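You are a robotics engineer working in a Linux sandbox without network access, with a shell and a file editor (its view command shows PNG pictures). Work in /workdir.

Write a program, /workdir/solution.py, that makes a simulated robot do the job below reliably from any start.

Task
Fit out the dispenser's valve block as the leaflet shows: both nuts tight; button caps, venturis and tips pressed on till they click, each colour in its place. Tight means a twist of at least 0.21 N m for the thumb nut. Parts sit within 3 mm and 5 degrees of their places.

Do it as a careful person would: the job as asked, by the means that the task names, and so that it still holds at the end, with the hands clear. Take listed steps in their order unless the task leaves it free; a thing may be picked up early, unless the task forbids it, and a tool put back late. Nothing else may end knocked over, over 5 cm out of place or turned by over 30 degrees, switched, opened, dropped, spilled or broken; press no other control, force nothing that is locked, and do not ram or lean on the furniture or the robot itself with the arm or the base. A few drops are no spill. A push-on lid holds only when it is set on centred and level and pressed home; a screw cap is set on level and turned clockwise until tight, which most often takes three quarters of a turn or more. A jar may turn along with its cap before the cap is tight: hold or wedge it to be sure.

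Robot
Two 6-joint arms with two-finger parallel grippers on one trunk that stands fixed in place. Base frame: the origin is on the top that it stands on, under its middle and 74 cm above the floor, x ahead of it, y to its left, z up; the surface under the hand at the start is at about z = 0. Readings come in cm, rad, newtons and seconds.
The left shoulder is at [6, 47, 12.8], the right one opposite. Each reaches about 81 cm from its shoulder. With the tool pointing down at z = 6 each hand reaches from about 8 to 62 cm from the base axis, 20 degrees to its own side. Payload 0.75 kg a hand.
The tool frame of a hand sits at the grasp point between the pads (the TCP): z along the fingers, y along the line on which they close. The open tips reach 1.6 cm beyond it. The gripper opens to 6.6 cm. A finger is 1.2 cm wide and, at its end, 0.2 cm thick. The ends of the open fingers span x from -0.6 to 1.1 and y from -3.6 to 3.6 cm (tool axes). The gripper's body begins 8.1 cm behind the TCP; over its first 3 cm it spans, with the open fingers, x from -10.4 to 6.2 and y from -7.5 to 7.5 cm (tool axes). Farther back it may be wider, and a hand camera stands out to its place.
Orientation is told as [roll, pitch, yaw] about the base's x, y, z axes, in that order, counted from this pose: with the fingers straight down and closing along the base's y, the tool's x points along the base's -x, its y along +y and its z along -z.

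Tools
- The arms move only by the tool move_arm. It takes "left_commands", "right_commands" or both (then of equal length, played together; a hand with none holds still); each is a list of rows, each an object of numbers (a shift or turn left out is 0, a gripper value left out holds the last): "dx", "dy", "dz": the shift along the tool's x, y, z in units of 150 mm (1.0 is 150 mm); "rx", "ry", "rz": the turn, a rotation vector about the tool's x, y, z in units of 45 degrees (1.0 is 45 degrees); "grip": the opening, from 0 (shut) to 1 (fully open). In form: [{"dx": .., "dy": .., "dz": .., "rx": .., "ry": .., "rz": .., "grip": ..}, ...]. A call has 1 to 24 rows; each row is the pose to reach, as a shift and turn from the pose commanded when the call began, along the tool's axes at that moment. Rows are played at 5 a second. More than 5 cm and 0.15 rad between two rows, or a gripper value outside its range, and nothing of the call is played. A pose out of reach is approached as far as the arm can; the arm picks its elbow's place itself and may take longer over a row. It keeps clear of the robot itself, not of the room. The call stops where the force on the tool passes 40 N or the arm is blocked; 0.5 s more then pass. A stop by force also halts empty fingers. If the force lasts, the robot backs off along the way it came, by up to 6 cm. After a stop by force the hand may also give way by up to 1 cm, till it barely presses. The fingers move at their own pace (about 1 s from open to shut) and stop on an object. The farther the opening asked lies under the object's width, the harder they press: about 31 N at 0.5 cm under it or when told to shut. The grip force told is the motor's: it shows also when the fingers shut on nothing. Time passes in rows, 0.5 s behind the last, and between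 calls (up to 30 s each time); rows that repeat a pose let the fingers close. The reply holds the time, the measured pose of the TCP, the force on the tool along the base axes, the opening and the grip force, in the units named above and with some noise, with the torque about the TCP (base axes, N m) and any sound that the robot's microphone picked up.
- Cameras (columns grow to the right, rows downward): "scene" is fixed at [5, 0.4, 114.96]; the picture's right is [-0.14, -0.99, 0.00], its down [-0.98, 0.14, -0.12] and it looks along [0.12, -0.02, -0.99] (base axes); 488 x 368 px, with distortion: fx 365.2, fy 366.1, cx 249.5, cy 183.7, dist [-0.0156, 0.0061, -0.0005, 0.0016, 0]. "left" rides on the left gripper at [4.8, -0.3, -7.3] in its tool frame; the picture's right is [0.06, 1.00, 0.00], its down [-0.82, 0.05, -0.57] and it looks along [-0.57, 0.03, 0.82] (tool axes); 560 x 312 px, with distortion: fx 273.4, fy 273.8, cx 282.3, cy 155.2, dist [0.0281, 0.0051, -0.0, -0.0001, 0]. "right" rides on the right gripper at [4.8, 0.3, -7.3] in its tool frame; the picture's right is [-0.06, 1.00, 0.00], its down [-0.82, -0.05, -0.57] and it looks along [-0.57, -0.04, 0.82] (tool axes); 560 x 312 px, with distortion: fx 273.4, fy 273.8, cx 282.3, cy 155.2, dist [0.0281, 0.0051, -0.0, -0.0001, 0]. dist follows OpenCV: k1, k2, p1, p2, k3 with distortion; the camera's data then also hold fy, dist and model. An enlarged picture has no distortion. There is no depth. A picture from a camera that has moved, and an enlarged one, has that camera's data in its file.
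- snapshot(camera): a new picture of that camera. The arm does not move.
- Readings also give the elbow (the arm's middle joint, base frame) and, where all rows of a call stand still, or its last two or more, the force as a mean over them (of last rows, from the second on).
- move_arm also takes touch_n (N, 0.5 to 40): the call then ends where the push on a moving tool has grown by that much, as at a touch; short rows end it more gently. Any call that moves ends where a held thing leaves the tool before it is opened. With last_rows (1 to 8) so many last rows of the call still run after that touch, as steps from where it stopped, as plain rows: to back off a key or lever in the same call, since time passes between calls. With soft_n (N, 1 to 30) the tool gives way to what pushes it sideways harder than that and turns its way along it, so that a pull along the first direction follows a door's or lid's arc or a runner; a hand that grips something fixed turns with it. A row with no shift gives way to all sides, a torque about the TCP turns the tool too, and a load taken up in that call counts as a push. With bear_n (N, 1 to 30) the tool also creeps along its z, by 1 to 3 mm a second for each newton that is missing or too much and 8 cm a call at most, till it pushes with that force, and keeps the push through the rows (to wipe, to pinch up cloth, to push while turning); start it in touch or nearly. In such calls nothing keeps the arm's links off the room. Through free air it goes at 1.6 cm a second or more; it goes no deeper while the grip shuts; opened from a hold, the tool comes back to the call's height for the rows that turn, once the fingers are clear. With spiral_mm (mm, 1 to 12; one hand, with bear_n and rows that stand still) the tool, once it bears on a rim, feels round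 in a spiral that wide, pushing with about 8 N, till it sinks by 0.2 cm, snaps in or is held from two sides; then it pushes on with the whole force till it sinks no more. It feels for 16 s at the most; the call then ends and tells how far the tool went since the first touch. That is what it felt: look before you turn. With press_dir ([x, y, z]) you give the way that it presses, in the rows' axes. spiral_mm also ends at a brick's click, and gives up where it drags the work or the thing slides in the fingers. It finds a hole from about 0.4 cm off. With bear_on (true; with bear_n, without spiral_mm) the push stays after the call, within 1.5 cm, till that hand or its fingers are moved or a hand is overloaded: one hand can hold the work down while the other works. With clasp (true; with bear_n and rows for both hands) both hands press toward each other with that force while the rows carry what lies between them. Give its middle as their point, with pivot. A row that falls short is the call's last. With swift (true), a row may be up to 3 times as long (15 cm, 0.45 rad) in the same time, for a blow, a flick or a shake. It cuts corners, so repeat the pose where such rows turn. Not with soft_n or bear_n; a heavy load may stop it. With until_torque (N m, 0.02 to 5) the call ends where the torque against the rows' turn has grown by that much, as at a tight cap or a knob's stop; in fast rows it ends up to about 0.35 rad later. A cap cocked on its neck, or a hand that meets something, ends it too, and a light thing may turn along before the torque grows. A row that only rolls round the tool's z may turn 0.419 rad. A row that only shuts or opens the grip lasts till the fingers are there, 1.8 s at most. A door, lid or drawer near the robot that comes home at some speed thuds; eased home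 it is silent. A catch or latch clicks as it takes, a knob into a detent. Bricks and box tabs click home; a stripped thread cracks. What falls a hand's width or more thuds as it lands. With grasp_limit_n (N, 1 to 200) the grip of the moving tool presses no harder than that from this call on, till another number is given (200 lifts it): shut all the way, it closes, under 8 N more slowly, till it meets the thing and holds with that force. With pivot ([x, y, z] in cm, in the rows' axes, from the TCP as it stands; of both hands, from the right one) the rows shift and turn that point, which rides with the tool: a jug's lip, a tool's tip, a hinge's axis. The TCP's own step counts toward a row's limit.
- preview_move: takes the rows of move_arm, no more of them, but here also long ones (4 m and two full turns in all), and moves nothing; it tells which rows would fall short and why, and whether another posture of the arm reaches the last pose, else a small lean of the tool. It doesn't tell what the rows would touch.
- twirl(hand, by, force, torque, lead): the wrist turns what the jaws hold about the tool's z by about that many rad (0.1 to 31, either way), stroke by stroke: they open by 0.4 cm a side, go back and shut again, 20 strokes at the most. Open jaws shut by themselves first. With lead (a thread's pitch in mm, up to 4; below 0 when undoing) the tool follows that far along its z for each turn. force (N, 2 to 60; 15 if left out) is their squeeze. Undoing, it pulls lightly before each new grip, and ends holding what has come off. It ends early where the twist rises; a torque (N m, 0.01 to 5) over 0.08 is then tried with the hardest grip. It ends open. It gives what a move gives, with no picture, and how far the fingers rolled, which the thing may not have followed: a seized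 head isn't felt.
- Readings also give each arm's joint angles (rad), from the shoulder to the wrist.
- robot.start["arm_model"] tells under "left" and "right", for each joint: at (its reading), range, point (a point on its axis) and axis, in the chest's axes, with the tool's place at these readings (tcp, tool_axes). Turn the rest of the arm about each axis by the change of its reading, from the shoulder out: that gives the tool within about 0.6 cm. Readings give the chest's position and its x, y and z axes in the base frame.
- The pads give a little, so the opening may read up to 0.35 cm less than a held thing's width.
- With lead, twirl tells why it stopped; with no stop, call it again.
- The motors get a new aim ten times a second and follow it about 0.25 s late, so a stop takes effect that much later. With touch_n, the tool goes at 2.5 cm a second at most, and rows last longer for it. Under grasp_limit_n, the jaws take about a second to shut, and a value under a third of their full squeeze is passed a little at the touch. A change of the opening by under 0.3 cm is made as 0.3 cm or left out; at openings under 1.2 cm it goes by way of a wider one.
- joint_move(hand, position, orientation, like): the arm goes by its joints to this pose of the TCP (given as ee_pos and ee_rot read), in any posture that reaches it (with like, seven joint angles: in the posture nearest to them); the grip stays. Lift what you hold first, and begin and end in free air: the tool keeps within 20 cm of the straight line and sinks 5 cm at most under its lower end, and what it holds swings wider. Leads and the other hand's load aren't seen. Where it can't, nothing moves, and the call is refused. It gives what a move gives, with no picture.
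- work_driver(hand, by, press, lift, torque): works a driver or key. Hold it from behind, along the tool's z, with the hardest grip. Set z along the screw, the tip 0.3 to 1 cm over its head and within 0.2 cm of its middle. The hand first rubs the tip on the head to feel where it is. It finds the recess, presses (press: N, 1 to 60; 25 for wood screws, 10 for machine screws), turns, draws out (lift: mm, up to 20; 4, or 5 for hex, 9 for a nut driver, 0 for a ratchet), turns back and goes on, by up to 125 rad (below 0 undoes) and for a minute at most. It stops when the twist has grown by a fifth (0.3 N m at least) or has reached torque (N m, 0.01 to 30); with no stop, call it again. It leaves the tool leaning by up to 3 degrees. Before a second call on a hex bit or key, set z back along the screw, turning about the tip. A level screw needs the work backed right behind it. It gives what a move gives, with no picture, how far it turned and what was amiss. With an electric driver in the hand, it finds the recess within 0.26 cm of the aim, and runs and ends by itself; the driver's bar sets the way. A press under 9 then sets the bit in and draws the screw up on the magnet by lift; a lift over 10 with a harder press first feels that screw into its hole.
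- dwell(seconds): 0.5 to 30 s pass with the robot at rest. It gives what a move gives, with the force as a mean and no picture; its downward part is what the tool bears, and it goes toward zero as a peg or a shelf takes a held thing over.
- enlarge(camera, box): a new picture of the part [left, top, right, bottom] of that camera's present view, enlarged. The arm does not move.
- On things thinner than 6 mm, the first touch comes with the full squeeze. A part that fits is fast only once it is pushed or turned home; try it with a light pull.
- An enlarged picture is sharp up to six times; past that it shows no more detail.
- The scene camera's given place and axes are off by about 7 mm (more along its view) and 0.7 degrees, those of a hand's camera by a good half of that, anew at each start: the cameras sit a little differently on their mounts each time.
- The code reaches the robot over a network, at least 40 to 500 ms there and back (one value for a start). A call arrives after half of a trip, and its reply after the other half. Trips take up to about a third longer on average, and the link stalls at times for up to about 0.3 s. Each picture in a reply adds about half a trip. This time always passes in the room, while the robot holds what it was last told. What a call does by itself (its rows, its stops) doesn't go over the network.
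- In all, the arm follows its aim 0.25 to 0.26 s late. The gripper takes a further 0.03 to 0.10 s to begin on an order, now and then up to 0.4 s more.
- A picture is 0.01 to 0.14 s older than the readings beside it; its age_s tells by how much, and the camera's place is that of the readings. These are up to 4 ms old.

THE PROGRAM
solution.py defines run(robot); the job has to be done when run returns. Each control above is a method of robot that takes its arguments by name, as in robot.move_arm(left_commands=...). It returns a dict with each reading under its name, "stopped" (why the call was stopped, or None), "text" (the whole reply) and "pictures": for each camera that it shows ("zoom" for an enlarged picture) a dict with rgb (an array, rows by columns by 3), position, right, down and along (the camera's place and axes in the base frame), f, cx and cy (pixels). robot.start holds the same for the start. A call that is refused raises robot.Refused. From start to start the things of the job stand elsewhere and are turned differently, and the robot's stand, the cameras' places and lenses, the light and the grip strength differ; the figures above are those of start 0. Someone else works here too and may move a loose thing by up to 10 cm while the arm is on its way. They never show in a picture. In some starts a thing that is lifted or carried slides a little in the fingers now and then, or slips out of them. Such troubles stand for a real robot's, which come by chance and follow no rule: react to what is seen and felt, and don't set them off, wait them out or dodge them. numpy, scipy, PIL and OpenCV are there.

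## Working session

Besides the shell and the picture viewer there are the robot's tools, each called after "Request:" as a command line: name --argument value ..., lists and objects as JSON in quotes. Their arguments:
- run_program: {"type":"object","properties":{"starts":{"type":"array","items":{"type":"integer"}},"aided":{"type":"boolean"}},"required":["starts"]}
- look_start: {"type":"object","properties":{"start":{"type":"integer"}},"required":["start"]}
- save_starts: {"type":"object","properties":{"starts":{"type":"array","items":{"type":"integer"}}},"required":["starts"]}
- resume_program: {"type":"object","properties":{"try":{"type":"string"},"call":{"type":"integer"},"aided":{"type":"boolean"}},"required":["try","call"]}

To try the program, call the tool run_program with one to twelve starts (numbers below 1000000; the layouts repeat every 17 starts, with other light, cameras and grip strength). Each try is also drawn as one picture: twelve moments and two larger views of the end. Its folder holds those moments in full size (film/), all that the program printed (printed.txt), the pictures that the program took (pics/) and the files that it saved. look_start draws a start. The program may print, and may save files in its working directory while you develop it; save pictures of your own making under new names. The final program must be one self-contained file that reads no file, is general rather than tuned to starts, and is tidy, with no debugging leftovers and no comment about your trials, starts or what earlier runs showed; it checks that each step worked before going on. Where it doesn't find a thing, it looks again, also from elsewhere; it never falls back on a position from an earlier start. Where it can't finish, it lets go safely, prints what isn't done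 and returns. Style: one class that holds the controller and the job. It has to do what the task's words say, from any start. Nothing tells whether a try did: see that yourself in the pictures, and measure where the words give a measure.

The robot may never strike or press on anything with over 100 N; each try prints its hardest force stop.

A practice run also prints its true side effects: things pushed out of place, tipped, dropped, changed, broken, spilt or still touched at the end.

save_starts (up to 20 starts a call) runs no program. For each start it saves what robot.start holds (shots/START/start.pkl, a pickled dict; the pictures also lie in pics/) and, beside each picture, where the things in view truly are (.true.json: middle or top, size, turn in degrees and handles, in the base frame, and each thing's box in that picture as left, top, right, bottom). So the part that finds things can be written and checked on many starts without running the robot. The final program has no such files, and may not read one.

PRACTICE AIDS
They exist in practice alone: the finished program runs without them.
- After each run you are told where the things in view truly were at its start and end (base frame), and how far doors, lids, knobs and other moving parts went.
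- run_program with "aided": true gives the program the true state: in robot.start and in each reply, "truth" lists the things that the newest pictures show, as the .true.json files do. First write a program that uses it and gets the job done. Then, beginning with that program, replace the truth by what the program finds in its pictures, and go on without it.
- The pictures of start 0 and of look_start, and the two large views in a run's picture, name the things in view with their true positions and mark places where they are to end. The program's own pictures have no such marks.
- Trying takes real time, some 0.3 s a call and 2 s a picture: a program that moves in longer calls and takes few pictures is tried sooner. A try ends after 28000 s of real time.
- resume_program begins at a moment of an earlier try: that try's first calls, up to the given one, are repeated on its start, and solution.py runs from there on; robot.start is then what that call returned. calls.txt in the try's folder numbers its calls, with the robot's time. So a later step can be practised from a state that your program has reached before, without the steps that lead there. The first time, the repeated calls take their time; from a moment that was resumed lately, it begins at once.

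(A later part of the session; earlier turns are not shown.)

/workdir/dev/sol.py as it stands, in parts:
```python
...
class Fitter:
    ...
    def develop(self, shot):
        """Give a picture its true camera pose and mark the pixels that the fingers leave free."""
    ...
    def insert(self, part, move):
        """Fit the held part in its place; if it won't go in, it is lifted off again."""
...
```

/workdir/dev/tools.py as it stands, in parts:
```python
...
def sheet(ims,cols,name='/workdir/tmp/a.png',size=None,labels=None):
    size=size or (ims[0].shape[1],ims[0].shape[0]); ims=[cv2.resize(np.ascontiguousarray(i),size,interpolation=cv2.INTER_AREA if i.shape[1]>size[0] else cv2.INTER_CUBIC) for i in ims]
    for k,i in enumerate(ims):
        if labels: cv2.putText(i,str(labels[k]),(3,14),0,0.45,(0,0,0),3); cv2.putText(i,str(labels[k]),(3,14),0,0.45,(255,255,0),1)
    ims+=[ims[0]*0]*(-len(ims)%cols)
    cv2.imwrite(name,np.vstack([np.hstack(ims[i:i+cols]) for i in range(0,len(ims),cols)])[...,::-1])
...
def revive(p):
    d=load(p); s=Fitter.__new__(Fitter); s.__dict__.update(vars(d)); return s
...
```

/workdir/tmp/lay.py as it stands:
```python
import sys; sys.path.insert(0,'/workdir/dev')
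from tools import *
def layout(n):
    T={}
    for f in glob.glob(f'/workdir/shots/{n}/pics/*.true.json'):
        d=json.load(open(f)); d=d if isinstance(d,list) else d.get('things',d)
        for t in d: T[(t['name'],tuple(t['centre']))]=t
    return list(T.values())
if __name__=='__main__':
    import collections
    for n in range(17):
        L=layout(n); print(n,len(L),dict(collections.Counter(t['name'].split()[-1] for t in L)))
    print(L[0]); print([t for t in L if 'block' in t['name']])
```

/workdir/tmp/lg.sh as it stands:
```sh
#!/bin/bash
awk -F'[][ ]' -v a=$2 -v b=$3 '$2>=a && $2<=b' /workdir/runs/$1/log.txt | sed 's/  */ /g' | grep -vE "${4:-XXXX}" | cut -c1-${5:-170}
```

Request:
run_program --starts '[43,44,45,46,47,48,49,50,51,52,53,54]' --aided true

```text
start 43: the program ran to its end; ended at 2059 s after 1016 calls; force stops 0; side effects: none; picture: runs/037_start43/film.png
truly, at the start (base frame, cm): inlet strainer middle [37.7, 8.2, 1.4], turned 124.0 degrees; inlet strainer middle [41.2, 12.8, 1.4], turned 120.0 degrees; inlet strainer middle [36.4, 37.8, 1.4], turned 165.0 degrees; inlet strainer middle [48.4, 12.8, 1.4], turned -5.0 degrees; retaining plate middle [45.3, -7.1, 1.8], turned -89.0 degrees; venturi middle [22.6, 39.5, 1.2], turned -149.0 degrees; metering tip middle [26.1, -40.8, 0.7], turned -82.0 degrees; button cap middle [21.9, -28.5, 0.9], turned -135.0 degrees; venturi middle [22.4, 15.6, 1.2], turned -39.0 degrees; metering tip middle [48.1, -35.5, 0.7], turned -56.0 degrees; venturi middle [19.2, 31.9, 1.2], turned 3.0 degrees; metering tip middle [21.8, -37.0, 0.7], turned -60.0 degrees; button cap middle [31.4, -44.7, 2.7], turned 111.0 degrees; venturi middle [25.2, 25.9, 1.2], turned 174.0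 degrees; metering tip middle [37.6, -11.4, 0.8], turned 88.0 degrees; button cap middle [50.4, -43.2, 0.9], turned 15.0 degrees
truly, at the end (base frame, cm): retaining plate middle [32.2, -6.5, 7.3], turned -90.0 degrees; venturi middle [27.2, -3.2, 6.9], turned 136.0 degrees; metering tip middle [23.9, 3.4, 5.6], turned -8.0 degrees; button cap middle [30.8, 3.4, 8.8], turned -150.0 degrees; venturi middle [27.2, 3.4, 6.9], turned 12.0 degrees; metering tip middle [23.9, -3.2, 5.6], turned 37.0 degrees; button cap middle [30.8, -3.2, 8.8], turned -112.0 degrees; venturi middle [27.2, -16.4, 6.9], turned -154.0 degrees; metering tip middle [23.9, -9.8, 5.6], turned -66.0 degrees; button cap middle [30.8, -9.8, 8.8], turned 81.0 degrees; venturi middle [27.2, -9.8, 6.9], turned 60.0 degrees; metering tip middle [23.9, -16.4, 5.6], turned -9.0 degrees; button cap middle [30.8, -16.4, 8.8], turned 30.0 degrees; thumb nut middle [32.1, 8.1, 8.4], turned 170.0 degrees; thumb nut middle [32.1, -21.1, 8.4], turned -175.0 degrees; tip board middle [37.1, -38.1, 0.9], turned -91.0 degrees
The valve block is fitted out.

start 44: the program ran to its end; ended at 2545 s after 1223 calls; force stops 0; side effects: none; picture: runs/037_start44/film.png
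truly, at the start (base frame, cm): inlet strainer middle [57.6, 24.2, 1.4], turned -158.0 degrees; inlet strainer middle [24.5, 27.2, 1.4], turned -113.0 degrees; inlet strainer middle [63.6, 16.6, 1.4], turned -41.0 degrees; inlet strainer middle [15.2, 12.8, 1.4], turned 160.0 degrees; retaining plate middle [44.3, -6.3, 1.8], turned -85.0 degrees; venturi middle [27.2, 44.1, 1.2], turned -17.0 degrees; metering tip middle [35.0, -24.1, 0.8], turned -86.0 degrees; button cap middle [49.5, -39.0, 0.9], turned 14.0 degrees; venturi middle [18.9, 35.5, 1.2], turned 141.0 degrees; metering tip middle [48.8, -26.9, 0.7], turned -34.0 degrees; button cap middle [50.3, -47.1, 0.9], turned -125.0 degrees; venturi middle [51.3, 18.5, 1.2], turned 120.0 degrees; metering tip middle [49.9, -30.5, 0.8], turned -21.0 degrees; button cap middle [22.5, -25.3, 0.9], turned -63.0 degrees; venturi middle [57.1, 30.3, 1.2], turned 106.0 degrees; metering tip middle [26.6, -28.2, 0.7], turned -143.0 degrees
truly, at the end (base frame, cm): inlet strainer middle [33.5, -3.2, 5.5], turned -144.0 degrees; inlet strainer middle [33.5, -9.8, 5.5], turned -85.0 degrees; retaining plate middle [32.1, -6.6, 7.3], turned -90.0 degrees; venturi middle [27.2, 3.4, 6.9], turned 147.0 degrees; metering tip middle [23.9, 3.4, 5.6], turned 134.0 degrees; button cap middle [30.8, 3.4, 8.8], turned 60.0 degrees; venturi middle [27.2, -16.4, 6.9], turned 123.0 degrees; metering tip middle [23.9, -3.2, 5.6], turned -116.0 degrees; button cap middle [30.8, -3.2, 8.8], turned -78.0 degrees; venturi middle [27.2, -3.2, 6.9], turned 147.0 degrees; metering tip middle [23.9, -9.8, 5.6], turned -37.0 degrees; button cap middle [30.8, -9.8, 8.8], turned -89.0 degrees; venturi middle [27.2, -9.8, 6.9], turned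 26.0 degrees; metering tip middle [23.9, -16.4, 5.7], turned -146.0 degrees; button cap middle [30.8, -16.4, 8.8], turned 80.0 degrees; thumb nut middle [32.1, -21.1, 8.4], turned 3.0 degrees
The valve block is fitted out.

start 45: the program ran to its end; ended at 2099 s after 1043 calls; force stops 0; side effects: none; picture: runs/037_start45/film.png
truly, at the start (base frame, cm): inlet strainer middle [49.2, 15.5, 1.4], turned 60.0 degrees; inlet strainer middle [50.7, 30.5, 1.4], turned 54.0 degrees; inlet strainer middle [51.0, 10.1, 1.4], turned 93.0 degrees; inlet strainer middle [37.4, 12.3, 1.4], turned -37.0 degrees; retaining plate middle [43.2, -9.4, 1.8], turned -89.0 degrees; venturi middle [18.4, 17.4, 1.2], turned 171.0 degrees; metering tip middle [36.6, -18.3, 0.7], turned 174.0 degrees; button cap middle [25.7, -47.6, 0.9], turned 28.0 degrees; venturi middle [20.9, 25.1, 1.2], turned 4.0 degrees; metering tip middle [25.5, -41.7, 0.7], turned 174.0 degrees; button cap middle [41.6, -50.8, 1.3], turned 177.0 degrees; venturi middle [28.9, 14.2, 1.2], turned 163.0 degrees; metering tip middle [26.4, -38.1, 0.8], turned -78.0 degrees; button cap middle [50.3, -7.3, 0.9], turned -98.0 degrees; venturi middle [44.1, 10.7, 1.2], turned 2.0 degrees; button cap middle [50.6, -14.8, 0.9], turned 25.0 degrees
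truly, at the end (base frame, cm): inlet strainer middle [33.5, 3.4, 5.5], turned 120.0 degrees; inlet strainer middle [33.5, -9.8, 5.5], turned 50.0 degrees; inlet strainer middle [33.5, -3.2, 5.5], turned -98.0 degrees; retaining plate middle [32.2, -6.4, 7.3], turned -90.0 degrees; venturi middle [27.2, 3.4, 6.9], turned 0.0 degrees; metering tip middle [23.9, 3.4, 5.6], turned -11.0 degrees; button cap middle [30.8, 3.4, 8.8], turned -48.0 degrees; venturi middle [27.2, -3.2, 6.9], turned -8.0 degrees; metering tip middle [23.9, -3.2, 5.6], turned 19.0 degrees; button cap middle [30.8, -3.2, 8.8], turned 64.0 degrees; venturi middle [27.2, -9.8, 6.9], turned -11.0 degrees; metering tip middle [23.9, -9.8, 5.6], turned -49.0 degrees; button cap middle [30.8, -9.8, 8.8], turned 171.0 degrees; venturi middle [27.2, -16.4, 6.9], turned -26.0 degrees; metering tip middle [23.9, -16.4, 5.6], turned -29.0 degrees; button cap middle [30.8, -16.4, 8.8], turned -82.0 degrees
The valve block is fitted out.

start 46: the simulator could not run this start; take another

start 47: the program ran to its end; ended at 1749 s after 943 calls; force stops 0; side effects: none; picture: runs/037_start47/film.png
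truly, at the start (base frame, cm): inlet strainer middle [15.0, 25.4, 1.4], turned -45.0 degrees; inlet strainer middle [17.9, 6.2, 1.4], turned 57.0 degrees; inlet strainer middle [21.6, 13.4, 1.4], turned -177.0 degrees; inlet strainer middle [11.8, 34.5, 1.4], turned -115.0 degrees; retaining plate middle [43.0, -8.3, 1.8], turned -89.0 degrees; venturi middle [17.2, 16.5, 1.2], turned 81.0 degrees; metering tip middle [23.8, -51.2, 0.7], turned -45.0 degrees; button cap middle [21.7, -26.9, 0.9], turned 123.0 degrees; venturi middle [54.6, 22.7, 1.1], turned 84.0 degrees; metering tip middle [48.0, -47.5, 0.7], turned -29.0 degrees; button cap middle [28.5, -30.0, 2.7], turned -85.0 degrees; venturi middle [49.0, 12.4, 1.2], turned -27.0 degrees; metering tip middle [23.0, -47.5, 0.7], turned -169.0 degrees; button cap middle [32.7, -42.3, 2.7], turned -79.0 degrees; venturi middle [24.7, 24.6, 1.2], turned -55.0 degrees; metering tip middle [20.5, -21.7, 0.8], turned -120.0 degrees
truly, at the end (base frame, cm): retaining plate middle [32.1, -6.5, 7.3], turned -90.0 degrees; venturi middle [27.2, -9.8, 6.9], turned -141.0 degrees; metering tip middle [23.9, 3.4, 5.6], turned -109.0 degrees; button cap middle [30.8, 3.4, 8.8], turned 92.0 degrees; venturi middle [27.2, 3.4, 6.9], turned 56.0 degrees; metering tip middle [23.9, -3.2, 5.6], turned -112.0 degrees; button cap middle [30.8, -3.2, 8.8], turned -115.0 degrees; venturi middle [27.2, -16.4, 6.9], turned -11.0 degrees; metering tip middle [23.9, -9.8, 5.6], turned -49.0 degrees; button cap middle [30.8, -9.8, 8.8], turned -124.0 degrees; venturi middle [27.2, -3.2, 6.9], turned 59.0 degrees; metering tip middle [23.9, -16.4, 5.6], turned 33.0 degrees; button cap middle [30.8, -16.4, 8.8], turned -128.0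 degrees; thumb nut middle [32.1, 8.1, 8.4], turned 173.0 degrees; thumb nut middle [32.1, -21.1, 8.4], turned 49.0 degrees; tip board middle [35.3, -37.2, 0.9], turned -93.0 degrees
The valve block is fitted out.

start 48: the simulator could not run this start; take another

start 49: the program ran to its end; ended at 2581 s after 1390 calls; force stops 0; side effects: none; picture: runs/037_start49/film.png
truly, at the start (base frame, cm): inlet strainer middle [46.2, 31.0, 1.4], turned -72.0 degrees; inlet strainer middle [41.5, 48.6, 1.4], turned -16.0 degrees; inlet strainer middle [16.0, 36.3, 1.4], turned -163.0 degrees; inlet strainer middle [29.9, 47.7, 1.4], turned -11.0 degrees; retaining plate middle [43.3, -0.3, 1.8], turned -83.0 degrees; venturi middle [36.1, 42.4, 1.2], turned -174.0 degrees; metering tip middle [42.5, -49.3, 0.7], turned 3.0 degrees; button cap middle [25.6, -21.0, 0.9], turned -112.0 degrees; venturi middle [15.1, 24.4, 1.2], turned 31.0 degrees; metering tip middle [26.2, -31.8, 0.7], turned -125.0 degrees; button cap middle [37.3, -10.5, 0.9], turned 95.0 degrees; venturi middle [19.9, 16.9, 1.2], turned 83.0 degrees; metering tip middle [48.0, -22.4, 0.7], turned -137.0 degrees; button cap middle [40.0, -32.8, 2.7], turned -87.0 degrees; venturi middle [51.4, 33.4, 1.2], turned -82.0 degrees; metering tip middle [50.2, -28.7, 0.8], turned 51.0 degrees
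truly, at the end (base frame, cm): inlet strainer middle [33.5, 8.4, 5.5], turned 29.0 degrees; retaining plate middle [32.1, -1.5, 7.3], turned -90.0 degrees; venturi middle [27.2, 8.4, 6.9], turned 49.0 degrees; metering tip middle [23.9, 8.4, 5.6], turned 12.0 degrees; button cap middle [30.8, 8.4, 8.8], turned -82.0 degrees; venturi middle [27.2, -4.8, 6.9], turned 94.0 degrees; metering tip middle [23.9, 1.8, 5.6], turned -14.0 degrees; button cap middle [30.8, 1.8, 8.8], turned -73.0 degrees; venturi middle [27.2, -11.4, 6.9], turned 147.0 degrees; metering tip middle [23.9, -4.8, 5.6], turned -18.0 degrees; button cap middle [30.8, -4.8, 8.8], turned -116.0 degrees; venturi middle [27.2, 1.8, 6.9], turned 51.0 degrees; metering tip middle [23.9, -11.5, 5.7], turned -8.0 degrees; button cap middle [30.8, -11.4, 8.8], turned -111.0 degrees; thumb nut middle [32.1, 13.1, 8.4], turned 5.0 degrees; thumb nut middle [32.1, -16.1, 8.4], turned 141.0 degrees
The valve block is fitted out.

start 50: the program ran to its end; ended at 2089 s after 997 calls; force stops 0; side effects: none; picture: runs/037_start50/film.png
truly, at the start (base frame, cm): inlet strainer middle [35.9, 23.1, 1.4], turned 10.0 degrees; inlet strainer middle [51.6, 37.0, 1.4], turned -27.0 degrees; inlet strainer middle [19.2, 42.1, 1.4], turned -32.0 degrees; inlet strainer middle [22.5, 24.4, 1.4], turned -108.0 degrees; retaining plate middle [44.5, 3.5, 1.8], turned -90.0 degrees; venturi middle [53.1, 46.3, 1.2], turned 106.0 degrees; metering tip middle [36.1, -41.3, 0.8], turned 112.0 degrees; button cap middle [45.6, -39.8, 0.9], turned 105.0 degrees; venturi middle [13.9, 25.0, 1.2], turned 96.0 degrees; metering tip middle [38.5, -11.1, 0.8], turned -34.0 degrees; button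 cap middle [22.7, -26.8, 0.9], turned -69.0 degrees; venturi middle [30.3, 50.1, 1.2], turned 119.0 degrees; metering tip middle [51.1, -31.2, 0.8], turned -22.0 degrees; venturi middle [49.1, 28.8, 1.2], turned -123.0 degrees; metering tip middle [39.8, -15.9, 0.8], turned -5.0 degrees; button cap middle [48.5, -24.6, 0.9], turned 3.0 degrees
truly, at the end (base frame, cm): inlet strainer middle [33.5, 6.8, 5.5], turned -50.0 degrees; retaining plate middle [32.1, 3.5, 7.3], turned -90.0 degrees; venturi middle [27.2, 6.8, 6.9], turned 150.0 degrees; metering tip middle [23.9, 13.4, 5.7], turned 79.0 degrees; button cap middle [30.8, 13.4, 8.8], turned 74.0 degrees; venturi middle [27.2, -6.4, 6.9], turned 40.0 degrees; metering tip middle [23.9, 6.8, 5.6], turned 33.0 degrees; button cap middle [30.8, 6.8, 8.8], turned 125.0 degrees; venturi middle [27.2, 0.2, 6.9], turned 31.0 degrees; metering tip middle [23.9, 0.2, 5.6], turned -93.0 degrees; button cap middle [30.8, 0.2, 8.8], turned -106.0 degrees; venturi middle [27.2, 13.4, 6.9], turned 115.0 degrees; metering tip middle [23.9, -6.4, 5.6], turned 57.0 degrees; button cap middle [30.8, -6.4, 8.8], turned 18.0 degrees; thumb nut middle [32.1, -11.1, 8.4], turned 162.0 degrees; thumb nut middle [32.1, 18.1, 8.4], turned 80.0 degrees
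The valve block is fitted out.

start 51: the program ran to its end; ended at 2148 s after 1067 calls; force stops 0; side effects: none; picture: runs/037_start51/film.png
truly, at the start (base frame, cm): inlet strainer middle [12.5, 28.2, 1.4], turned -7.0 degrees; inlet strainer middle [45.1, 23.9, 1.4], turned -120.0 degrees; inlet strainer middle [18.3, 11.8, 1.4], turned -115.0 degrees; inlet strainer middle [23.0, 33.2, 1.4], turned 42.0 degrees; retaining plate middle [45.8, -5.1, 1.8], turned -91.0 degrees; venturi middle [38.1, 40.4, 1.2], turned 161.0 degrees; metering tip middle [25.1, -54.0, 0.8], turned -155.0 degrees; button cap middle [29.2, -43.4, 2.7], turned 95.0 degrees; venturi middle [35.3, 13.9, 1.2], turned 70.0 degrees; metering tip middle [39.7, -25.1, 0.8], turned -40.0 degrees; button cap middle [33.6, -27.2, 1.3], turned 36.0 degrees; venturi middle [52.6, 19.2, 1.2], turned -79.0 degrees; metering tip middle [23.8, -27.8, 0.8], turned -49.0 degrees; button cap middle [29.2, -52.3, 0.9], turned 156.0 degrees; venturi middle [60.8, 25.3, 1.2], turned 63.0 degrees; metering tip middle [26.3, -46.9, 0.8], turned -122.0 degrees
truly, at the end (base frame, cm): inlet strainer middle [33.5, -9.8, 5.5], turned 17.0 degrees; retaining plate middle [32.2, -6.5, 7.3], turned -90.0 degrees; venturi middle [27.2, -3.2, 6.9], turned -14.0 degrees; metering tip middle [23.9, 3.4, 5.6], turned 10.0 degrees; button cap middle [30.8, 3.4, 8.8], turned 108.0 degrees; venturi middle [27.2, -9.8, 6.9], turned 22.0 degrees; metering tip middle [23.9, -3.2, 5.6], turned 26.0 degrees; button cap middle [30.8, -3.2, 8.8], turned 84.0 degrees; venturi middle [27.2, -16.4, 6.9], turned -139.0 degrees; metering tip middle [23.9, -9.8, 5.6], turned -67.0 degrees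; button cap middle [30.8, -9.8, 8.8], turned -54.0 degrees; venturi middle [27.2, 3.4, 6.9], turned 116.0 degrees; metering tip middle [23.9, -16.4, 5.6], turned -79.0 degrees; button cap middle [30.8, -16.4, 8.8], turned 88.0 degrees; thumb nut middle [32.1, 8.1, 8.4], turned -41.0 degrees; thumb nut middle [32.1, -21.1, 8.4], turned 79.0 degrees
The valve block is fitted out.

start 52: the program ran to its end; ended at 1754 s after 937 calls; force stops 0; side effects: none; picture: runs/037_start52/film.png
truly, at the start (base frame, cm): inlet strainer middle [35.1, 23.9, 1.4], turned -174.0 degrees; inlet strainer middle [49.8, 41.0, 1.4], turned -21.0 degrees; inlet strainer middle [22.8, 34.9, 1.4], turned 24.0 degrees; inlet strainer middle [45.1, 45.8, 1.4], turned 54.0 degrees; retaining plate middle [43.3, 3.9, 1.8], turned -85.0 degrees; metering tip middle [22.2, -33.9, 0.8], turned -151.0 degrees; button cap middle [47.4, -38.3, 0.9], turned -60.0 degrees; venturi middle [21.2, 48.5, 1.2], turned 100.0 degrees; metering tip middle [52.3, -25.2, 0.8], turned 11.0 degrees; button cap middle [43.6, -26.9, 2.7], turned -105.0 degrees; venturi middle [49.5, 50.8, 1.2], turned 84.0 degrees; metering tip middle [35.4, -46.5, 0.8], turned -96.0 degrees; button cap middle [28.1, -41.5, 0.9], turned -107.0 degrees; venturi middle [48.4, 28.9, 1.2], turned -41.0 degrees; metering tip middle [32.2, -45.3, 0.7], turned 13.0 degrees; button cap middle [43.3, -16.8, 0.9], turned 113.0 degrees
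truly, at the end (base frame, cm): inlet strainer middle [33.5, 13.4, 5.5], turned -113.0 degrees; retaining plate middle [32.2, 3.6, 7.3], turned -90.0 degrees; venturi middle [27.2, 13.4, 6.9], turned 162.0 degrees; metering tip middle [23.9, 13.4, 5.6], turned -21.0 degrees; venturi middle [27.2, -6.4, 6.9], turned -69.0 degrees; metering tip middle [23.9, 6.8, 5.6], turned -89.0 degrees; button cap middle [30.8, 6.8, 8.8], turned -121.0 degrees; venturi middle [27.2, 0.2, 6.9], turned 134.0 degrees; metering tip middle [23.9, 0.2, 5.6], turned -3.0 degrees; button cap middle [30.8, 0.2, 8.8], turned -77.0 degrees; venturi middle [27.2, 6.8, 6.9], turned 24.0 degrees; metering tip middle [23.9, -6.4, 5.6], turned -18.0 degrees; button cap middle [30.8, -6.4, 8.8], turned -172.0 degrees; thumb nut middle [32.1, -11.1, 8.4], turned 171.0 degrees; venturi board middle [36.4, 36.0, 0.9], turned -89.0 degrees; tip board middle [36.5, -29.0, 0.9], turned -90.0 degrees
The valve block is fitted out.

start 53: the program ran to its end; ended at 1771 s after 956 calls; force stops 0; side effects: none; picture: runs/037_start53/film.png
truly, at the start (base frame, cm): inlet strainer middle [20.0, 24.1, 1.4], turned 80.0 degrees; inlet strainer middle [16.8, 32.8, 1.4], turned -110.0 degrees; inlet strainer middle [25.8, 43.6, 1.4], turned 122.0 degrees; inlet strainer middle [38.0, 17.9, 1.4], turned 5.0 degrees; retaining plate middle [44.5, 3.5, 1.8], turned -90.0 degrees; venturi middle [50.7, 19.5, 1.2], turned -149.0 degrees; metering tip middle [49.3, -32.8, 0.7], turned 30.0 degrees; button cap middle [36.9, -15.9, 0.9], turned -108.0 degrees; venturi middle [27.4, 35.8, 1.2], turned 170.0 degrees; metering tip middle [25.0, -36.1, 0.7], turned -72.0 degrees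; button cap middle [36.6, -46.5, 0.9], turned 38.0 degrees; venturi middle [49.9, 28.7, 1.2], turned -135.0 degrees; metering tip middle [53.4, -23.7, 0.7], turned -22.0 degrees; button cap middle [49.0, -22.4, 0.9], turned -132.0 degrees; venturi middle [59.9, 31.7, 1.2], turned 43.0 degrees; metering tip middle [49.6, -9.7, 0.7], turned -15.0 degrees
truly, at the end (base frame, cm): inlet strainer middle [33.5, 6.8, 5.5], turned -9.0 degrees; retaining plate middle [32.1, 3.5, 7.3], turned -90.0 degrees; venturi middle [27.2, -6.4, 6.9], turned -120.0 degrees; metering tip middle [23.9, 13.4, 5.6], turned -84.0 degrees; button cap middle [30.8, 13.4, 8.8], turned -94.0 degrees; venturi middle [27.2, 6.8, 6.9], turned -176.0 degrees; metering tip middle [23.9, 6.8, 5.6], turned -85.0 degrees; button cap middle [30.8, 6.8, 8.8], turned 23.0 degrees; venturi middle [27.2, 13.4, 6.9], turned 150.0 degrees; metering tip middle [23.9, 0.2, 5.6], turned -27.0 degrees; button cap middle [30.8, 0.2, 8.8], turned -19.0 degrees; venturi middle [27.2, 0.2, 6.9], turned 15.0 degrees; metering tip middle [23.9, -6.4, 5.6], turned -100.0 degrees; button cap middle [30.8, -6.4, 8.8], turned -115.0 degrees; thumb nut middle [32.1, 18.1, 8.4], turned 94.0 degrees; thumb nut middle [32.1, -11.1, 8.4], turned 37.0 degrees
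The valve block is fitted out.

start 54: the program ran to its end; ended at 1904 s after 981 calls; force stops 0; side effects: none; picture: runs/037_start54/film.png
truly, at the start (base frame, cm): inlet strainer middle [28.3, 46.0, 1.4], turned -28.0 degrees; inlet strainer middle [45.2, 32.4, 1.4], turned -33.0 degrees; inlet strainer middle [33.6, 13.2, 1.4], turned -168.0 degrees; inlet strainer middle [23.4, 17.7, 1.4], turned 47.0 degrees; retaining plate middle [44.5, -6.5, 1.8], turned -90.0 degrees; venturi middle [45.5, 45.2, 1.2], turned -110.0 degrees; button cap middle [26.4, -44.2, 0.9], turned -78.0 degrees; venturi middle [55.1, 22.4, 1.2], turned 40.0 degrees; metering tip middle [37.7, -7.6, 0.7], turned -140.0 degrees; button cap middle [40.8, -54.6, 0.9], turned -90.0 degrees; venturi middle [16.1, 28.1, 1.2], turned 120.0 degrees; metering tip middle [35.9, -53.0, 0.8], turned -79.0 degrees; button cap middle [29.5, -54.0, 0.9], turned -39.0 degrees; venturi middle [15.1, 36.2, 1.2], turned -156.0 degrees; metering tip middle [24.5, -27.9, 0.7], turned -71.0 degrees; button cap middle [48.2, -49.1, 0.9], turned -178.0 degrees
truly, at the end (base frame, cm): inlet strainer middle [33.5, -16.4, 5.5], turned 149.0 degrees; retaining plate middle [32.2, -6.4, 7.3], turned -90.0 degrees; venturi middle [27.2, -3.2, 6.9], turned 19.0 degrees; metering tip middle [23.9, 3.4, 5.6], turned -30.0 degrees; button cap middle [30.8, 3.4, 8.8], turned -167.0 degrees; venturi middle [27.2, -9.8, 6.9], turned -139.0 degrees; metering tip middle [23.9, -3.2, 5.7], turned -10.0 degrees; button cap middle [30.8, -3.2, 8.8], turned -134.0 degrees; venturi middle [27.2, 3.4, 6.9], turned 33.0 degrees; metering tip middle [23.9, -9.8, 5.6], turned 6.0 degrees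; button cap middle [30.8, -9.8, 8.8], turned 22.0 degrees; venturi middle [27.2, -16.4, 6.9], turned -114.0 degrees; metering tip middle [23.9, -16.4, 5.6], turned -162.0 degrees; button cap middle [30.8, -16.4, 8.8], turned -74.0 degrees; thumb nut middle [32.1, -21.1, 8.4], turned -3.0 degrees; thumb nut middle [32.1, 8.1, 8.4], turned -98.0 degrees
The valve block is fitted out.
```

```bash
cd /workdir; python dev/brief.py '037_start*' 2>&1 | cut -c1-175 | head -190
```

```text
== 037_start43
125  identify False strainer/pale[41.2 13.3 1.4]^:0.81 [0. 0. 0.] [0.21]
176  revise - ['strainer/pale[41.2 13.3 1.4]^:0.81'] + []
176  identify False strainer/pale[41.2 13.3 1.4]^:0.81 [0. 0. 0.] [0.08]
176 strainer/pale LOOK FOR strainer/pale[41.2 13.3 1.4]^:0.81 [41.15 13.3 1.35] 4
176  SURVEY () {'place': array([41.15, 13.3 , 1.35]), 'radius': 15}
185 strainer/pale LOOK end True
261  revise - ['nut/black[37.7 -4.8 0.8]^:0.53'] + []
351  SURVEY (32, 0.1) {}
406  identify False strainer/pale[43. -5.4 1.2]L165:0.58 [0. 0. 0.] [0.33, 0.2]
687  revise - ['venturi/black[29.2 25.1 1.1]L135:0.52'] + []
779  identify False venturi/black[ 45.4 -31.3 1.1]L-75:0.53 [0. 0. 0.] [0.4, 0.3]
1016  END real 2228 done 19 {'take': 31, 'put': 12, 'exam': 20, 'stir': 6}
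== 037_start44
121  surveyed 2 True 20
224 strainer/pale TEXT move_arm stopped in row 6 (right hand): the held thing left the tool; the commanded pose is now the measured one stopped in row 6 (right hand): the held
224 strainer/pale NOTE travel failed right [ 34.38 -16.18 9.15] [22.68 7.2 14.36]
224 strainer/pale LOOK FOR strainer/pale[15.9 14. 1.4]^:0.82 [22.68 7.2 14.36] 4
224  SURVEY () {'place': array([22.68, 7.2 , 14.36]), 'radius': 15}
233 strainer/pale SEARCH BLOCK strainer
250 strainer/pale SEARCH found [] 19s
306 strainer/pale LOOK end False
449 nut/black LOOK FOR nut/black[ 44.4 -39. 2.6]^:0.75 [ 44.42 -39.06 2.55] 2
449 nut/black LOOK end True
459 nut/black in hand [0.56, 0.64, 0.72, 0.66, 0.64, 0.42, 0.56, 0.37, 0.51, 0.42] [-0.02 -0.11 -0.01] [ 0.07 10.88 -0.62] w 2.5
459 nut/black put held False [0.42] [ 0.43 -46.96 1.2 ]
463 nut/black in hand [0.49, 0.69, 0.65, 0.64, 0.65, 0.64, 0.49, 0.37, 0.32, 0.38] [0. 0. 0.] [-0.38 -0.37 -0.11] w 2.5
893  revise - ['tip/purple[ 43.9 -19.9 1.5]^:0.89'] + ['tip/purple[ 43.4 -17.4 0.8]L105:0.85']
921 tip/purple TEXT move_arm stopped in row 12 (right hand): the held thing left the tool; the commanded pose is now the measured one stopped in row 12 (right hand): the held 
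921 tip/purple NOTE travel failed right [ 14.72 -12.72 3.71] [ 14.67 -12.57 3.79]
921 tip/purple put held False [0.91] [ 4.07 -18.11 -0.75]
921 tip/purple LOOK FOR tip/purple[ 18.1 -30.1 0.8]L-45:0.89 [ 14.67 -12.57 3.79] 1
921  SURVEY () {'place': array([ 14.67, -12.57, 3.79]), 'radius': 15}
932 tip/purple LOOK end True
1157 tip/orange TEXT move_arm stopped in row 7 (left hand): the held thing left the tool; the commanded pose is now the measured one stopped in row 7 (left hand): the held thi
1157 tip/orange NOTE travel failed left [24.35 3.72 8.61] [24.37 10.92 14.72]
1157 tip/orange LOOK FOR tip/orange[22.2 20. 1.5]^:0.82 [24.37 10.92 14.72] 1
1157  SURVEY () {'place': array([24.37, 10.92, 14.72]), 'radius': 15}
1168 tip/orange LOOK end True
1223  END real 2493 done 19 {'take': 42, 'put': 22, 'exam': 25, 'stir': 2}
== 037_start45
113  surveyed 2 True 20
740  revise - ['venturi/black[29.2 14.3 1.1]L-15:0.81'] + ['venturi/black[28.8 14.3 1.1]L-15:0.68']
740 venturi/black LOOK FOR venturi/black[29.2 14.3 1.1]L-15:0.81 [28.88 13.93 1.14] 4
740 venturi/black LOOK end True
791 venturi/black in hand [0.7, 0.79, 0.48, 0.51, 0.42, 0.48, 0.4, 0.41, 0.36, 0.28] [ 0.08 -0.04 0.32] [-0.38 -0.21 0.01] w 2.14
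1043  END real 2245 done 19 {'take': 34, 'put': 15, 'exam': 19, 'stir': 3}
== 037_start46
== 037_start47
109  surveyed 2 True 20
218  SHIFT venturi/black[31.8 13.2 1.1]L105:0.52
221  identify False venturi/black[31.8 13.2 1.1]L105:0.52 [0. 0. 0.] [0.32, 0.2]
224  identify False venturi/black[31.8 13.2 1.1]L105:0.52 [0. 0. 0.] [0.38, 0.3, 0.2]
443  identify False venturi/black[ 26.6 -25.1 1.1]L135:0.59 [0. 0. 0.] [0.5, 0.4]
752  identify False venturi/black[ 27. -26.3 1.1]L-120:0.59 [0. 0. 0.] [0.53, 0.4, 0.3]
899  identify False strainer/pale[ 23.2 -42.1 1.3]^:0.63 [0. 0. 0.] [0.14]
943  END real 2137 done 19 {'take': 31, 'put': 12, 'exam': 22, 'stir': 5}
== 037_start48
== 037_start49
113  surveyed 2 True 20
170  identify False venturi/black[50.8 33.7 1.1]L105:0.82 [0. 0. 0.] [0.99, 0.6, 0.5]
371  PLAN nut/black[20.1 32. 1.4]L-89:0.77 NONE 0.3s
371  SURVEY (32, 0.1) {}
428  PLAN nut/black[20.1 32. 1.4]L-89:0.77 NONE 0.4s
428 nut/black SEARCH BLOCK nut
446 nut/black SEARCH found [('nut/black[28.1 2.5 5.4]L1:0.70', array([-2.22, 3.85, 1.38]))] 58s
446  PLAN nut/black[20.1 32. 1.4]L-89:0.77 NONE 0.4s
450  identify False nut/black[28.1 2.5 5.4]L1:0.70 [0. 0. 0.] [0.53, 0.4]
453  identify False nut/black[28.1 2.5 5.4]L1:0.70 [0. 0. 0.] [0.51, 0.4]
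453 nut/black LOOK FOR nut/black[28.1 2.5 5.4]L1:0.70 [28.06 2.49 5.36] 2
453 nut/black LOOK end True
453  SURVEY (24, 0.4) {}
540  PLAN nut/black[20.1 32. 1.4]L-89:0.77 NONE 0.3s
540 nut/black SEARCH BLOCK nut
558 nut/black SEARCH found [] 55s
558  PLAN nut/black[20.1 32. 1.4]L-89:0.77 NONE 0.4s
558  SURVEY (19, 0.15) {}
675  revise - ['nut/black[20.1 32. 1.4]L-89:0.77'] + ['nut/black[20.3 31.8 1.4]L-90:0.54']
678  identify False nut/black[20.3 31.8 1.4]L-90:0.54 [0. 0. 0.] [0.83, 0.7, 0.6]
1390  END real 2662 done 19 {'take': 39, 'put': 20, 'exam': 24, 'stir': 1}
== 037_start50
116  surveyed 2 True 20
930 tip/orange TEXT move_arm stopped in row 18 (left hand): the held thing left the tool; the commanded pose is now the measured one heard: thud / stopped in row 18 (left hand
930 tip/orange NOTE travel failed left [44.69 18.69 2.87] [44.91 18.65 3.83]
930 tip/orange put held False [0.89] [-29.89 -13.98 0. ]
930 tip/orange LOOK FOR tip/orange[14.1 4. 0.8]L45:0.81 [44.91 18.65 3.83] 1
930  SURVEY () {'place': array([44.91, 18.65, 3.83]), 'radius': 15}
938 tip/orange LOOK end True
997  END real 2237 done 19 {'take': 34, 'put': 15, 'exam': 20, 'stir': 4}
== 037_start51
112  surveyed 2 True 20
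590  revise - ['venturi/black[53.6 18.5 1.1]L34:0.84'] + []
590  identify False venturi/black[53.6 18.5 1.1]L34:0.84 [0. 0. 0.] [0.14]
590 venturi/black LOOK FOR venturi/black[53.6 18.5 1.1]L34:0.84 [53.62 18.51 1.14] 4
590  SURVEY () {'place': array([53.62, 18.51, 1.14]), 'radius': 15}
598 venturi/black LOOK end True
733  identify False venturi/black[37.5 14. 2.9]L-15:0.47 [0. 0. 0.] [0.48, 0.4, 0.3]
733  PLAN venturi/black[36.2 13.8 1.1]L-21:0.76 NONE 0.5s
736  identify False venturi/black[30.6 14. 1.1]L-90:0.53 [0. 0. 0.] [0.39, 0.3, 0.2]
739  revise - ['venturi/black[37.5 14. 2.9]L-15:0.47'] + []
739  identify False venturi/black[30.6 14. 1.1]L-90:0.53 [0. 0. 0.] [0.38, 0.3, 0.2]
739  SURVEY (32, 0.1) {}
1067  END real 2296 done 19 {'take': 36, 'put': 17, 'exam': 22, 'stir': 1}
== 037_start52
257  revise - ['nut/black[ 50.4 -12.6 0.8]^:0.81'] + []
257  identify False nut/black[ 50.4 -12.6 0.8]^:0.81 [0. 0. 0.] [0.2]
257 nut/black LOOK FOR nut/black[ 50.4 -12.6 0.8]^:0.81 [ 50.39 -12.56 0.75] 2
257  SURVEY () {'place': array([ 50.39, -12.56, 0.75]), 'radius': 15}
264 nut/black LOOK end True
539  revise - ['cap/green[ 43.9 -24.6 0.9]^:0.69'] + ['cap/green[ 43.5 -26.5 2.7]^:0.83']
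810  revise - ['cap/green[ 42. -26.5 0.9]^:0.76'] + []
937  END real 2108 done 19 {'take': 30, 'put': 11, 'exam': 20, 'stir': 2}
== 037_start53
114  surveyed 2 True 20
118  revise - ['strainer/pale[25.8 43.4 1.4]^:0.87'] + ['strainer/pale[21.4 50.5 1.3]^:0.77']
118  identify False strainer/pale[25.8 43.4 1.4]^:0.87 [0. 0. 0.] [0.07]
118 strainer/pale LOOK FOR strainer/pale[25.8 43.4 1.4]^:0.87 [25.78 43.41 1.35] 4
118 strainer/pale LOOK end True
956  END real 2131 done 19 {'take': 31, 'put': 12, 'exam': 20, 'stir': 1}
== 037_start54
119  surveyed 2 True 20
154 strainer/pale TEXT move_arm stopped in row 8 (left hand): the held thing left the tool; the commanded pose is now the measured one heard: thud / stopped in row 8 (left han
154 strainer/pale NOTE travel failed left [34.18 -2.61 9.46] [28.48 8.9 16.4 ]
154 strainer/pale LOOK FOR strainer/pale[23.5 18. 1.3]^:0.76 [28.48 8.9 16.4 ] 3
154  SURVEY () {'place': array([28.48, 8.9 , 16.4 ]), 'radius': 15}
165  revise - ['strainer/pale[33.8 13.4 1.4]^:0.59'] + ['strainer/pale[26.4 12.4 1.4]^:0.77', 'strainer/pale[33.8 13.6 1.4]^:0.57']
165 strainer/pale LOOK end True
169  revise - ['strainer/pale[26.4 12.4 1.4]^:0.77'] + []
299 nut/black LOOK FOR nut/black[ 33.6 -30. 2.6]^:0.84 [ 33.55 -30.16 2.55] 2
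299 nut/black LOOK end True
783  identify False strainer/pale[41.9 -9.1 1.2]L150:0.56 [0. 0. 0.] [0.34, 0.2]
793 tip/purple in hand [0.71, 0.9] [-0.37 0.05 0.22] [-0.1 -0.17 -0.17] w 1.35
981  END real 2225 done 19 {'take': 33, 'put': 13, 'exam': 20, 'stir': 3}
```

```bash
cd /workdir && tmp/lg.sh 037_start49 100 130 'block|nudge|push|in hand' 1200 | head -8; tmp/lg.sh 037_start49 255 380 'block|nudge|push|in hand|roll' 200 | head -40;  tmp/lg.sh 037_start49 670 720 'block|nudge|push|in hand|roll' 400 | head -20; cat tmp/sv.py
```

```text
[113 200] revise - [] + ['cap/green[ 36.8 -10.3 0.9]^:0.88', 'tip/purple[ 25.8 -31.7 0.8]L-30:0.88', 'cap/red[ 39.7 -32.5 2.7]^:0.88', 'tip/pink[ 49.9 -28.3 0.8]L-45:0.86', 'tip/teal[ 47.7 -22.2 0.8]L-45:0.86', 'strainer/pale[40.8 48.7 1.3]^:0.84', 'tip/orange[ 42.3 -49. 0.7]L90:0.84', 'cap/blue[ 25.2 -20.8 0.9]^:0.84', 'strainer/pale[29.2 47.6 1.4]^:0.83', 'venturi/black[50.8 33.3 1.1]L105:0.82', 'venturi/black[19.3 17. 1.1]L-90:0.82', 'nut/black[ 39.2 -20. 0.8]^:0.79', 'venturi/black[35.5 42.5 1.1]L0:0.79', 'strainer/pale[45.5 30.8 1.4]^:0.79', 'cap/yellow[ 32.1 -31.1 2.7]^:0.78', 'venturi/black[14.4 24.5 1.1]L-60:0.78', 'nut/black[ 33. -49.2 0.8]^:0.77', 'strainer/pale[15.1 36.3 1.4]^:0.77', 'venturi/black[49.9 32.9 2.9]L105:0.55']
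[113 200] surveyed 2 True 20
[113 200] STEP strainer
[113 200] checkpoint strainer real 120
[113 200] EXAMINE strainer/pale[40.8 48.7 1.3]^:0.84
[117 219] revise - [] + []
[117 219] identify True strainer/pale[40.8 48.7 1.3]^:0.84 [-0.01 0.08 0. ] [0.98, 0.4]
[117 219] PLAN strainer/pale[40.8 48.7 1.3]^:0.84 left 0.1 0 open 3.6 way 0 turn 0 put 0 [32.92 8.58 4.06] [0. 0. 1.] 0 0.1s
[261 488] enter True 0.68
[300 595] TEXT move_arm stopped in row 3 (right hand): the torque grew by the amount asked; the commanded pose is now the measured one stopped in row 3 (right hand): the torque grew by the amount aske
[305 606] TEXT move_arm stopped in row 8 (right hand): the torque grew by the amount asked; the commanded pose is now the measured one stopped in row 8 (right hand): the torque grew by the amount aske
[308 610] let go [1.8, 3.3, -0.8] [ 31.7 -15.93 7.6 ] [-0.19 0.09 57. ]
[310 610] on seat 0.86 324 -0.14
[310 610] EXAMINE nut/black[ 33. -49.2 0.8]^:0.77
[315 619] revise - [] + []
[315 619] identify True nut/black[ 32.7 -49. 0.7]v:0.77 [-0.32 0.16 -0. ] [0.88, 0.7, 0.6]
[315 619] PLAN nut/black[ 32.7 -49. 0.7]v:0.77 right 32.0 15 open 4.0 way 0 turn 0 put 15 [ 14. -12. 1.5] [ 0. 0. -1.] None 0.4s
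[321 632] take held [0.89] [ 0.11 0.06 -0. ] w 2.52 22.7 [1.0, -0.4, -2.0]
[328 644] let go [0.8, 0.1, 2.5] [ 13.91 -12.05 1.5 ] [ -0.12 -0.11 -57. ]
[330 644] put loose True [0.87] [-0.1 -0.05 0. ]
[330 644] PLAN nut/black[ 13.9 -12. 0.8]v:0.77 left 13.3 45 open 4.0 way 20 turn 0 put 45 [42. 14.75 1.35] [-0. -1. 0.] None 0.4s
[342 670] take held [0.94] [0.05 0.06 0. ] w 2.66 23.2 [-0.1, 0.9, -1.6]
[350 687] let go [-2.0, 1.3, 5.6] [42.18 14.67 1.86] [ 0.64 -57. 0.28]
[352 687] put loose True [0.76] [ 0.41 -0.1 -0. ]
[352 687] PLAN nut/black[42.4 13.9 1.3]L-90:0.77 left 5.3 1 open 4.0 way 0 turn 0 put 0 [20. 32.75 1.35] [-0. -1. 0.] None 0.3s
[359 699] take held [0.7] [-0.04 0.18 0. ] w 2.5 22.6 [0.2, -0.9, -1.3]
[366 710] let go [-1.5, 0.8, 10.1] [20.18 32.72 1.34] [ -0.22 -57. 0.01]
[368 710] put loose False [0.69] [ 0.17 -0.03 0. ]
[368 710] EXAMINE nut/black[20.2 32. 1.4]L-90:0.77
[371 713] revise - [] + []
[371 713] identify True nut/black[20.1 32. 1.4]L-89:0.77 [-0.04 0.01 0. ] [0.75, 0.7, 0.6]
[371 713] PLAN nut/black[20.1 32. 1.4]L-89:0.77 NONE 0.3s
[371 713] SURVEY (32, 0.1) {}
[675 1350] revise - ['nut/black[20.1 32. 1.4]L-89:0.77'] + ['nut/black[20.3 31.8 1.4]L-90:0.54']
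[675 1350] surveyed 2 True 13
[675 1350] EXAMINE nut/black[20.3 31.8 1.4]L-90:0.54
[678 1378] revise - [] + []
[678 1378] identify False nut/black[20.3 31.8 1.4]L-90:0.54 [0. 0. 0.] [0.83, 0.7, 0.6]
[678 1378] EXAMINE nut/black[20.3 31.8 1.4]L-90:0.54
[681 1386] revise - [] + []
[681 1386] identify True nut/black[20.2 31.8 1.4]L-90:0.54 [-0.1 0.04 0. ] [0.84, 0.6, 0.5]
[681 1386] PLAN nut/black[20.2 31.8 1.4]L-90:0.75 left 3.4 53 open 4.0 way 0 turn 0 put 38 [42. 14. 0.] [0. 0. 1.] None 0.4s
[688 1403] take held [0.93] [-0.05 0.12 0. ] w 2.52 23.0 [-0.8, 0.6, -3.0]
[696 1418] let go [-0.2, 0.3, 0.3] [42.08 13.81 0.05] [-0.24 0.19 57. ]
[698 1418] put loose True [0.88] [ 0.05 -0.19 0. ]
[698 1418] PLAN nut/black[42. 13.8 0.8]^:0.75 left 0.1 0 open 4.0 way 0 turn 0 put 0 [31.51 13.29 7.66] [0. 0. 1.] 0 0.1s
[709 1438] take held [0.79] [0. 0.08 0. ] w 2.5 23.2 [0.1, -0.4, -1.1]
[717 1448] enter True 0.87
"""python tmp/sv.py RUN... : replay the first survey's detection against the layout's truth"""
import sys,re; sys.path.insert(0,'/workdir/dev'); sys.path.insert(0,'/workdir/tmp')
from tools import *
from lay import layout
import dbg
NAME={'strainer':'strainer','venturi':'venturi','tip':'tip','cap':'cap','nut':'nut'}
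def survey_of(run):
    s=revive(run+'/D.pkl'); shots=[]
    for sh in s.shots:
        if sh.tag=='survey': shots.append(s.develop(sh))
        elif shots: break
    s.parts=[new_part('plate','slate',s.rests,1.0)] if s.rests is not None else []
    return s,shots
def report(run):
    s,shots=survey_of(run); t=time.process_time(); s.revise(shots); t=time.process_time()-t
    P=[p for p in s.those('loose') if p.kind!='plate']; T=[t for t in layout(int(run.split('start')[1])%17) if t['name'].split()[-1] in NAME]
    out=[]
    for k in NAME:
        Q=sorted([p for p in P if p.kind==k],key=lambda p:-p.merit)
        out.append(k[:3]+' '+' '.join('%d%s'%(100*p.merit,'L' if lies(p.frame) and k in('strainer','nut') else '^' if not lies(p.frame) and k in('tip','venturi') else '') for p in Q))
    miss=[(t['name'].split()[-1],t['centre']) for t in T if not any(p.kind==t['name'].split()[-1] and norm((centre_of(p)-t['centre'])[:2])<1.8 for p in P)]
    print(run[4:],' | '.join(out),'MISS' if miss else '',*miss,flush=True)
if __name__=='__main__':
    for pat in sys.argv[1:]:
        for d in sorted(glob.glob('/workdir/runs/'+pat)): report(d.split('/')[-1])
```

```bash
cd /workdir && cat dev/tools.py | head -60; python - <<'EOF'
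import sys; sys.path.insert(0,'/workdir/dev')
from tools import *
s=revive('037_start49/D.pkl')
for sh in s.shots:
    if sh.call in (314,315,330,352,368,371,698): print(sh.call,[(t['centre'],t['yaw'],t['tilt']) for t in sh.truth if 'nut' in t['name']])
EOF
```

```text
import sys,pickle,glob,time,json
sys.path.insert(0,'/workdir/dev')
from sol import *
np.set_printoptions(linewidth=200,suppress=True,precision=3)
def sheet(ims,cols,name='/workdir/tmp/a.png',size=None,labels=None):
    size=size or (ims[0].shape[1],ims[0].shape[0]); ims=[cv2.resize(np.ascontiguousarray(i),size,interpolation=cv2.INTER_AREA if i.shape[1]>size[0] else cv2.INTER_CUBIC) for i in ims]
    for k,i in enumerate(ims):
        if labels: cv2.putText(i,str(labels[k]),(3,14),0,0.45,(0,0,0),3); cv2.putText(i,str(labels[k]),(3,14),0,0.45,(255,255,0),1)
    ims+=[ims[0]*0]*(-len(ims)%cols)
    cv2.imwrite(name,np.vstack([np.hstack(ims[i:i+cols]) for i in range(0,len(ims),cols)])[...,::-1])
def load(p): return pickle.load(open(sorted(glob.glob('/workdir/runs/'+p))[-1],'rb'))
def bare(offset=None,mount=None):
    s=Fitter.__new__(Fitter); s.offset=offset or {h:np.zeros(6) for h in SIDE}; s.mount=mount; s.sightings=[]; s.parts=[]; s.fixtures=[]; return s
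def overlay(shot,items,z=1,mask=True):
    im=cv2.resize(shot.rgb,None,fx=z,fy=z,interpolation=cv2.INTER_CUBIC).copy()
    if mask: cv2.drawContours(im,[((c+.5)*z).astype(int) for c in cv2.findContours(shot.free.astype(np.uint8),cv2.RETR_LIST,cv2.CHAIN_APPROX_NONE)[0]],-1,(255,0,255),1)
    for form,T in items:
        for u in Fitter.edges(shot,form,T)[1]:
            u=((u+.5)*z-.5).round().astype(int); im[u[1]:u[1]+1+(z>1),u[0]:u[0]+1+(z>1)]=(0,255,0)
    return im
def revive(p):
    d=load(p); s=Fitter.__new__(Fitter); s.__dict__.update(vars(d)); return s
def mosaic(s,shots,level=0,corner=(-10,-75),size=(475,750),cell=0.2):
    best=np.zeros(size[::-1]); out=np.zeros(size[::-1]+(3,),np.uint8); X,Y=np.meshgrid(np.arange(size[0])*cell+corner[0],np.arange(size[1])*cell+corner[1])
    for sh in shots:
        s.develop(sh); e=sh.camera[:3,3]; w=(s.from_above(sh,sh.free,corner,size,cell,level)>0.99)*e[2]/np.sqrt((X-e[0])**2+(Y-e[1])**2+e[2]**2)
        m=w>best; best[m]=w[m]; out[m]=s.from_above(sh,sh.rgb,corner,size,cell,level)[m]
    return np.ascontiguousarray(out.transpose(1,0,2)[::-1,::-1])
def crop(sh,u,r): return cv2.getRectSubPix(sh.rgb,(2*r,2*r),tuple(map(float,u)))
def closeups(sts=(0,2,3,6,7,11,15)):
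    C={}
    for st in sts:
        s=revive(f'014_start{st}/D.pkl')
        for sh in s.shots:
            if isinstance(sh.tag,tuple) and sh.f>400:
                s.develop(sh); C.setdefault(sh.tag[0],[]).append((st,sh,project(sh,sh.tag[1][None])[0]))
    return C
def parfit(s,make,par,items,free,scales=(4,3,2,1.5,1,1),spread=(1,1,.5,.05,.05,.05),verbose=True):
    """items: list of [shots, frame, others]; joint GN over shared params and per-item poses."""
    par=dict(par)
    for sc in scales:
        form=make(par); H=np.eye(len(free))*4; g=np.zeros(len(free)); scs=[]
        for it in items:
            f=s.fit(it[0],form,it[1],spread,scales=(sc,sc),others=it[2]); it[1]=f.frame; scs.append(f.score); rows=[]
            for sh in it[0]:
                P,U,N=s.edges(sh,form,f.frame,it[2])
                if not len(P): continue
                eye=apply(inverse(f.frame),[sh.camera[:3,3]])[0]; step=5*norm(eye)/sh.f
                L=apply(f.frame,outline(form,eye,step)[0]); idx=np.argmin(norm(P[:,None]-L[None]),1)
                cols=[]
                for k in free:
                    L2=outline(make({**par,k:par[k]+1e-6}),eye,step)[0]
                    if len(L2)!=len(L): cols.append(0*idx); continue
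                    cols.append(((project(sh,apply(f.frame,L2)[idx])-U)*N).sum(1)/1e-6)
                for j in range(6):
                    d=np.zeros(6); d[j]=1e-6; A=pose(f.frame[:3,3]); cols.append(((project(sh,apply(A@pose(d[:3],d[3:])@inverse(A),P))-U)*N).sum(1)/1e-6)
                o,w=s.nearest_edge(sh,U,N,sc); rows.append(np.c_[np.transpose(cols),o,w/(1+(o/sc)**2)**2])
            if not rows: continue
            R=np.vstack(rows); J,o,w=R[:,:-2],R[:,-2],R[:,-1]; A=J.T@(J*w[:,None]); b=J.T@(w*o); n=len(free)
            K=A[:n,n:]@np.linalg.inv(A[n:,n:]+np.diag(1/np.square(spread))); H+=A[:n,:n]-K@A[n:,:n]; g+=b[:n]-K@b[n:]
314 []
315 []
330 []
352 []
368 []
371 []
698 []
```

```bash
cd /workdir && python - <<'EOF'
import sys; sys.path.insert(0,'/workdir/dev')
from tools import *
s=revive('037_start49/D.pkl')
seen=set()
for sh in s.shots:
    for t in sh.truth or []:
        if 'nut' in t['name']:
            k=(tuple(np.round(t['centre'],0)),t['tilt'])
            if k not in seen: seen.add(k); print(sh.call,t['centre'],t['yaw'],t['tilt'])
ims=[s.develop(sh).rgb for sh in s.shots if sh.call in (315,330,352,368,371,698)]
sheet(ims,2)
EOF
```

```text
(no output)
```

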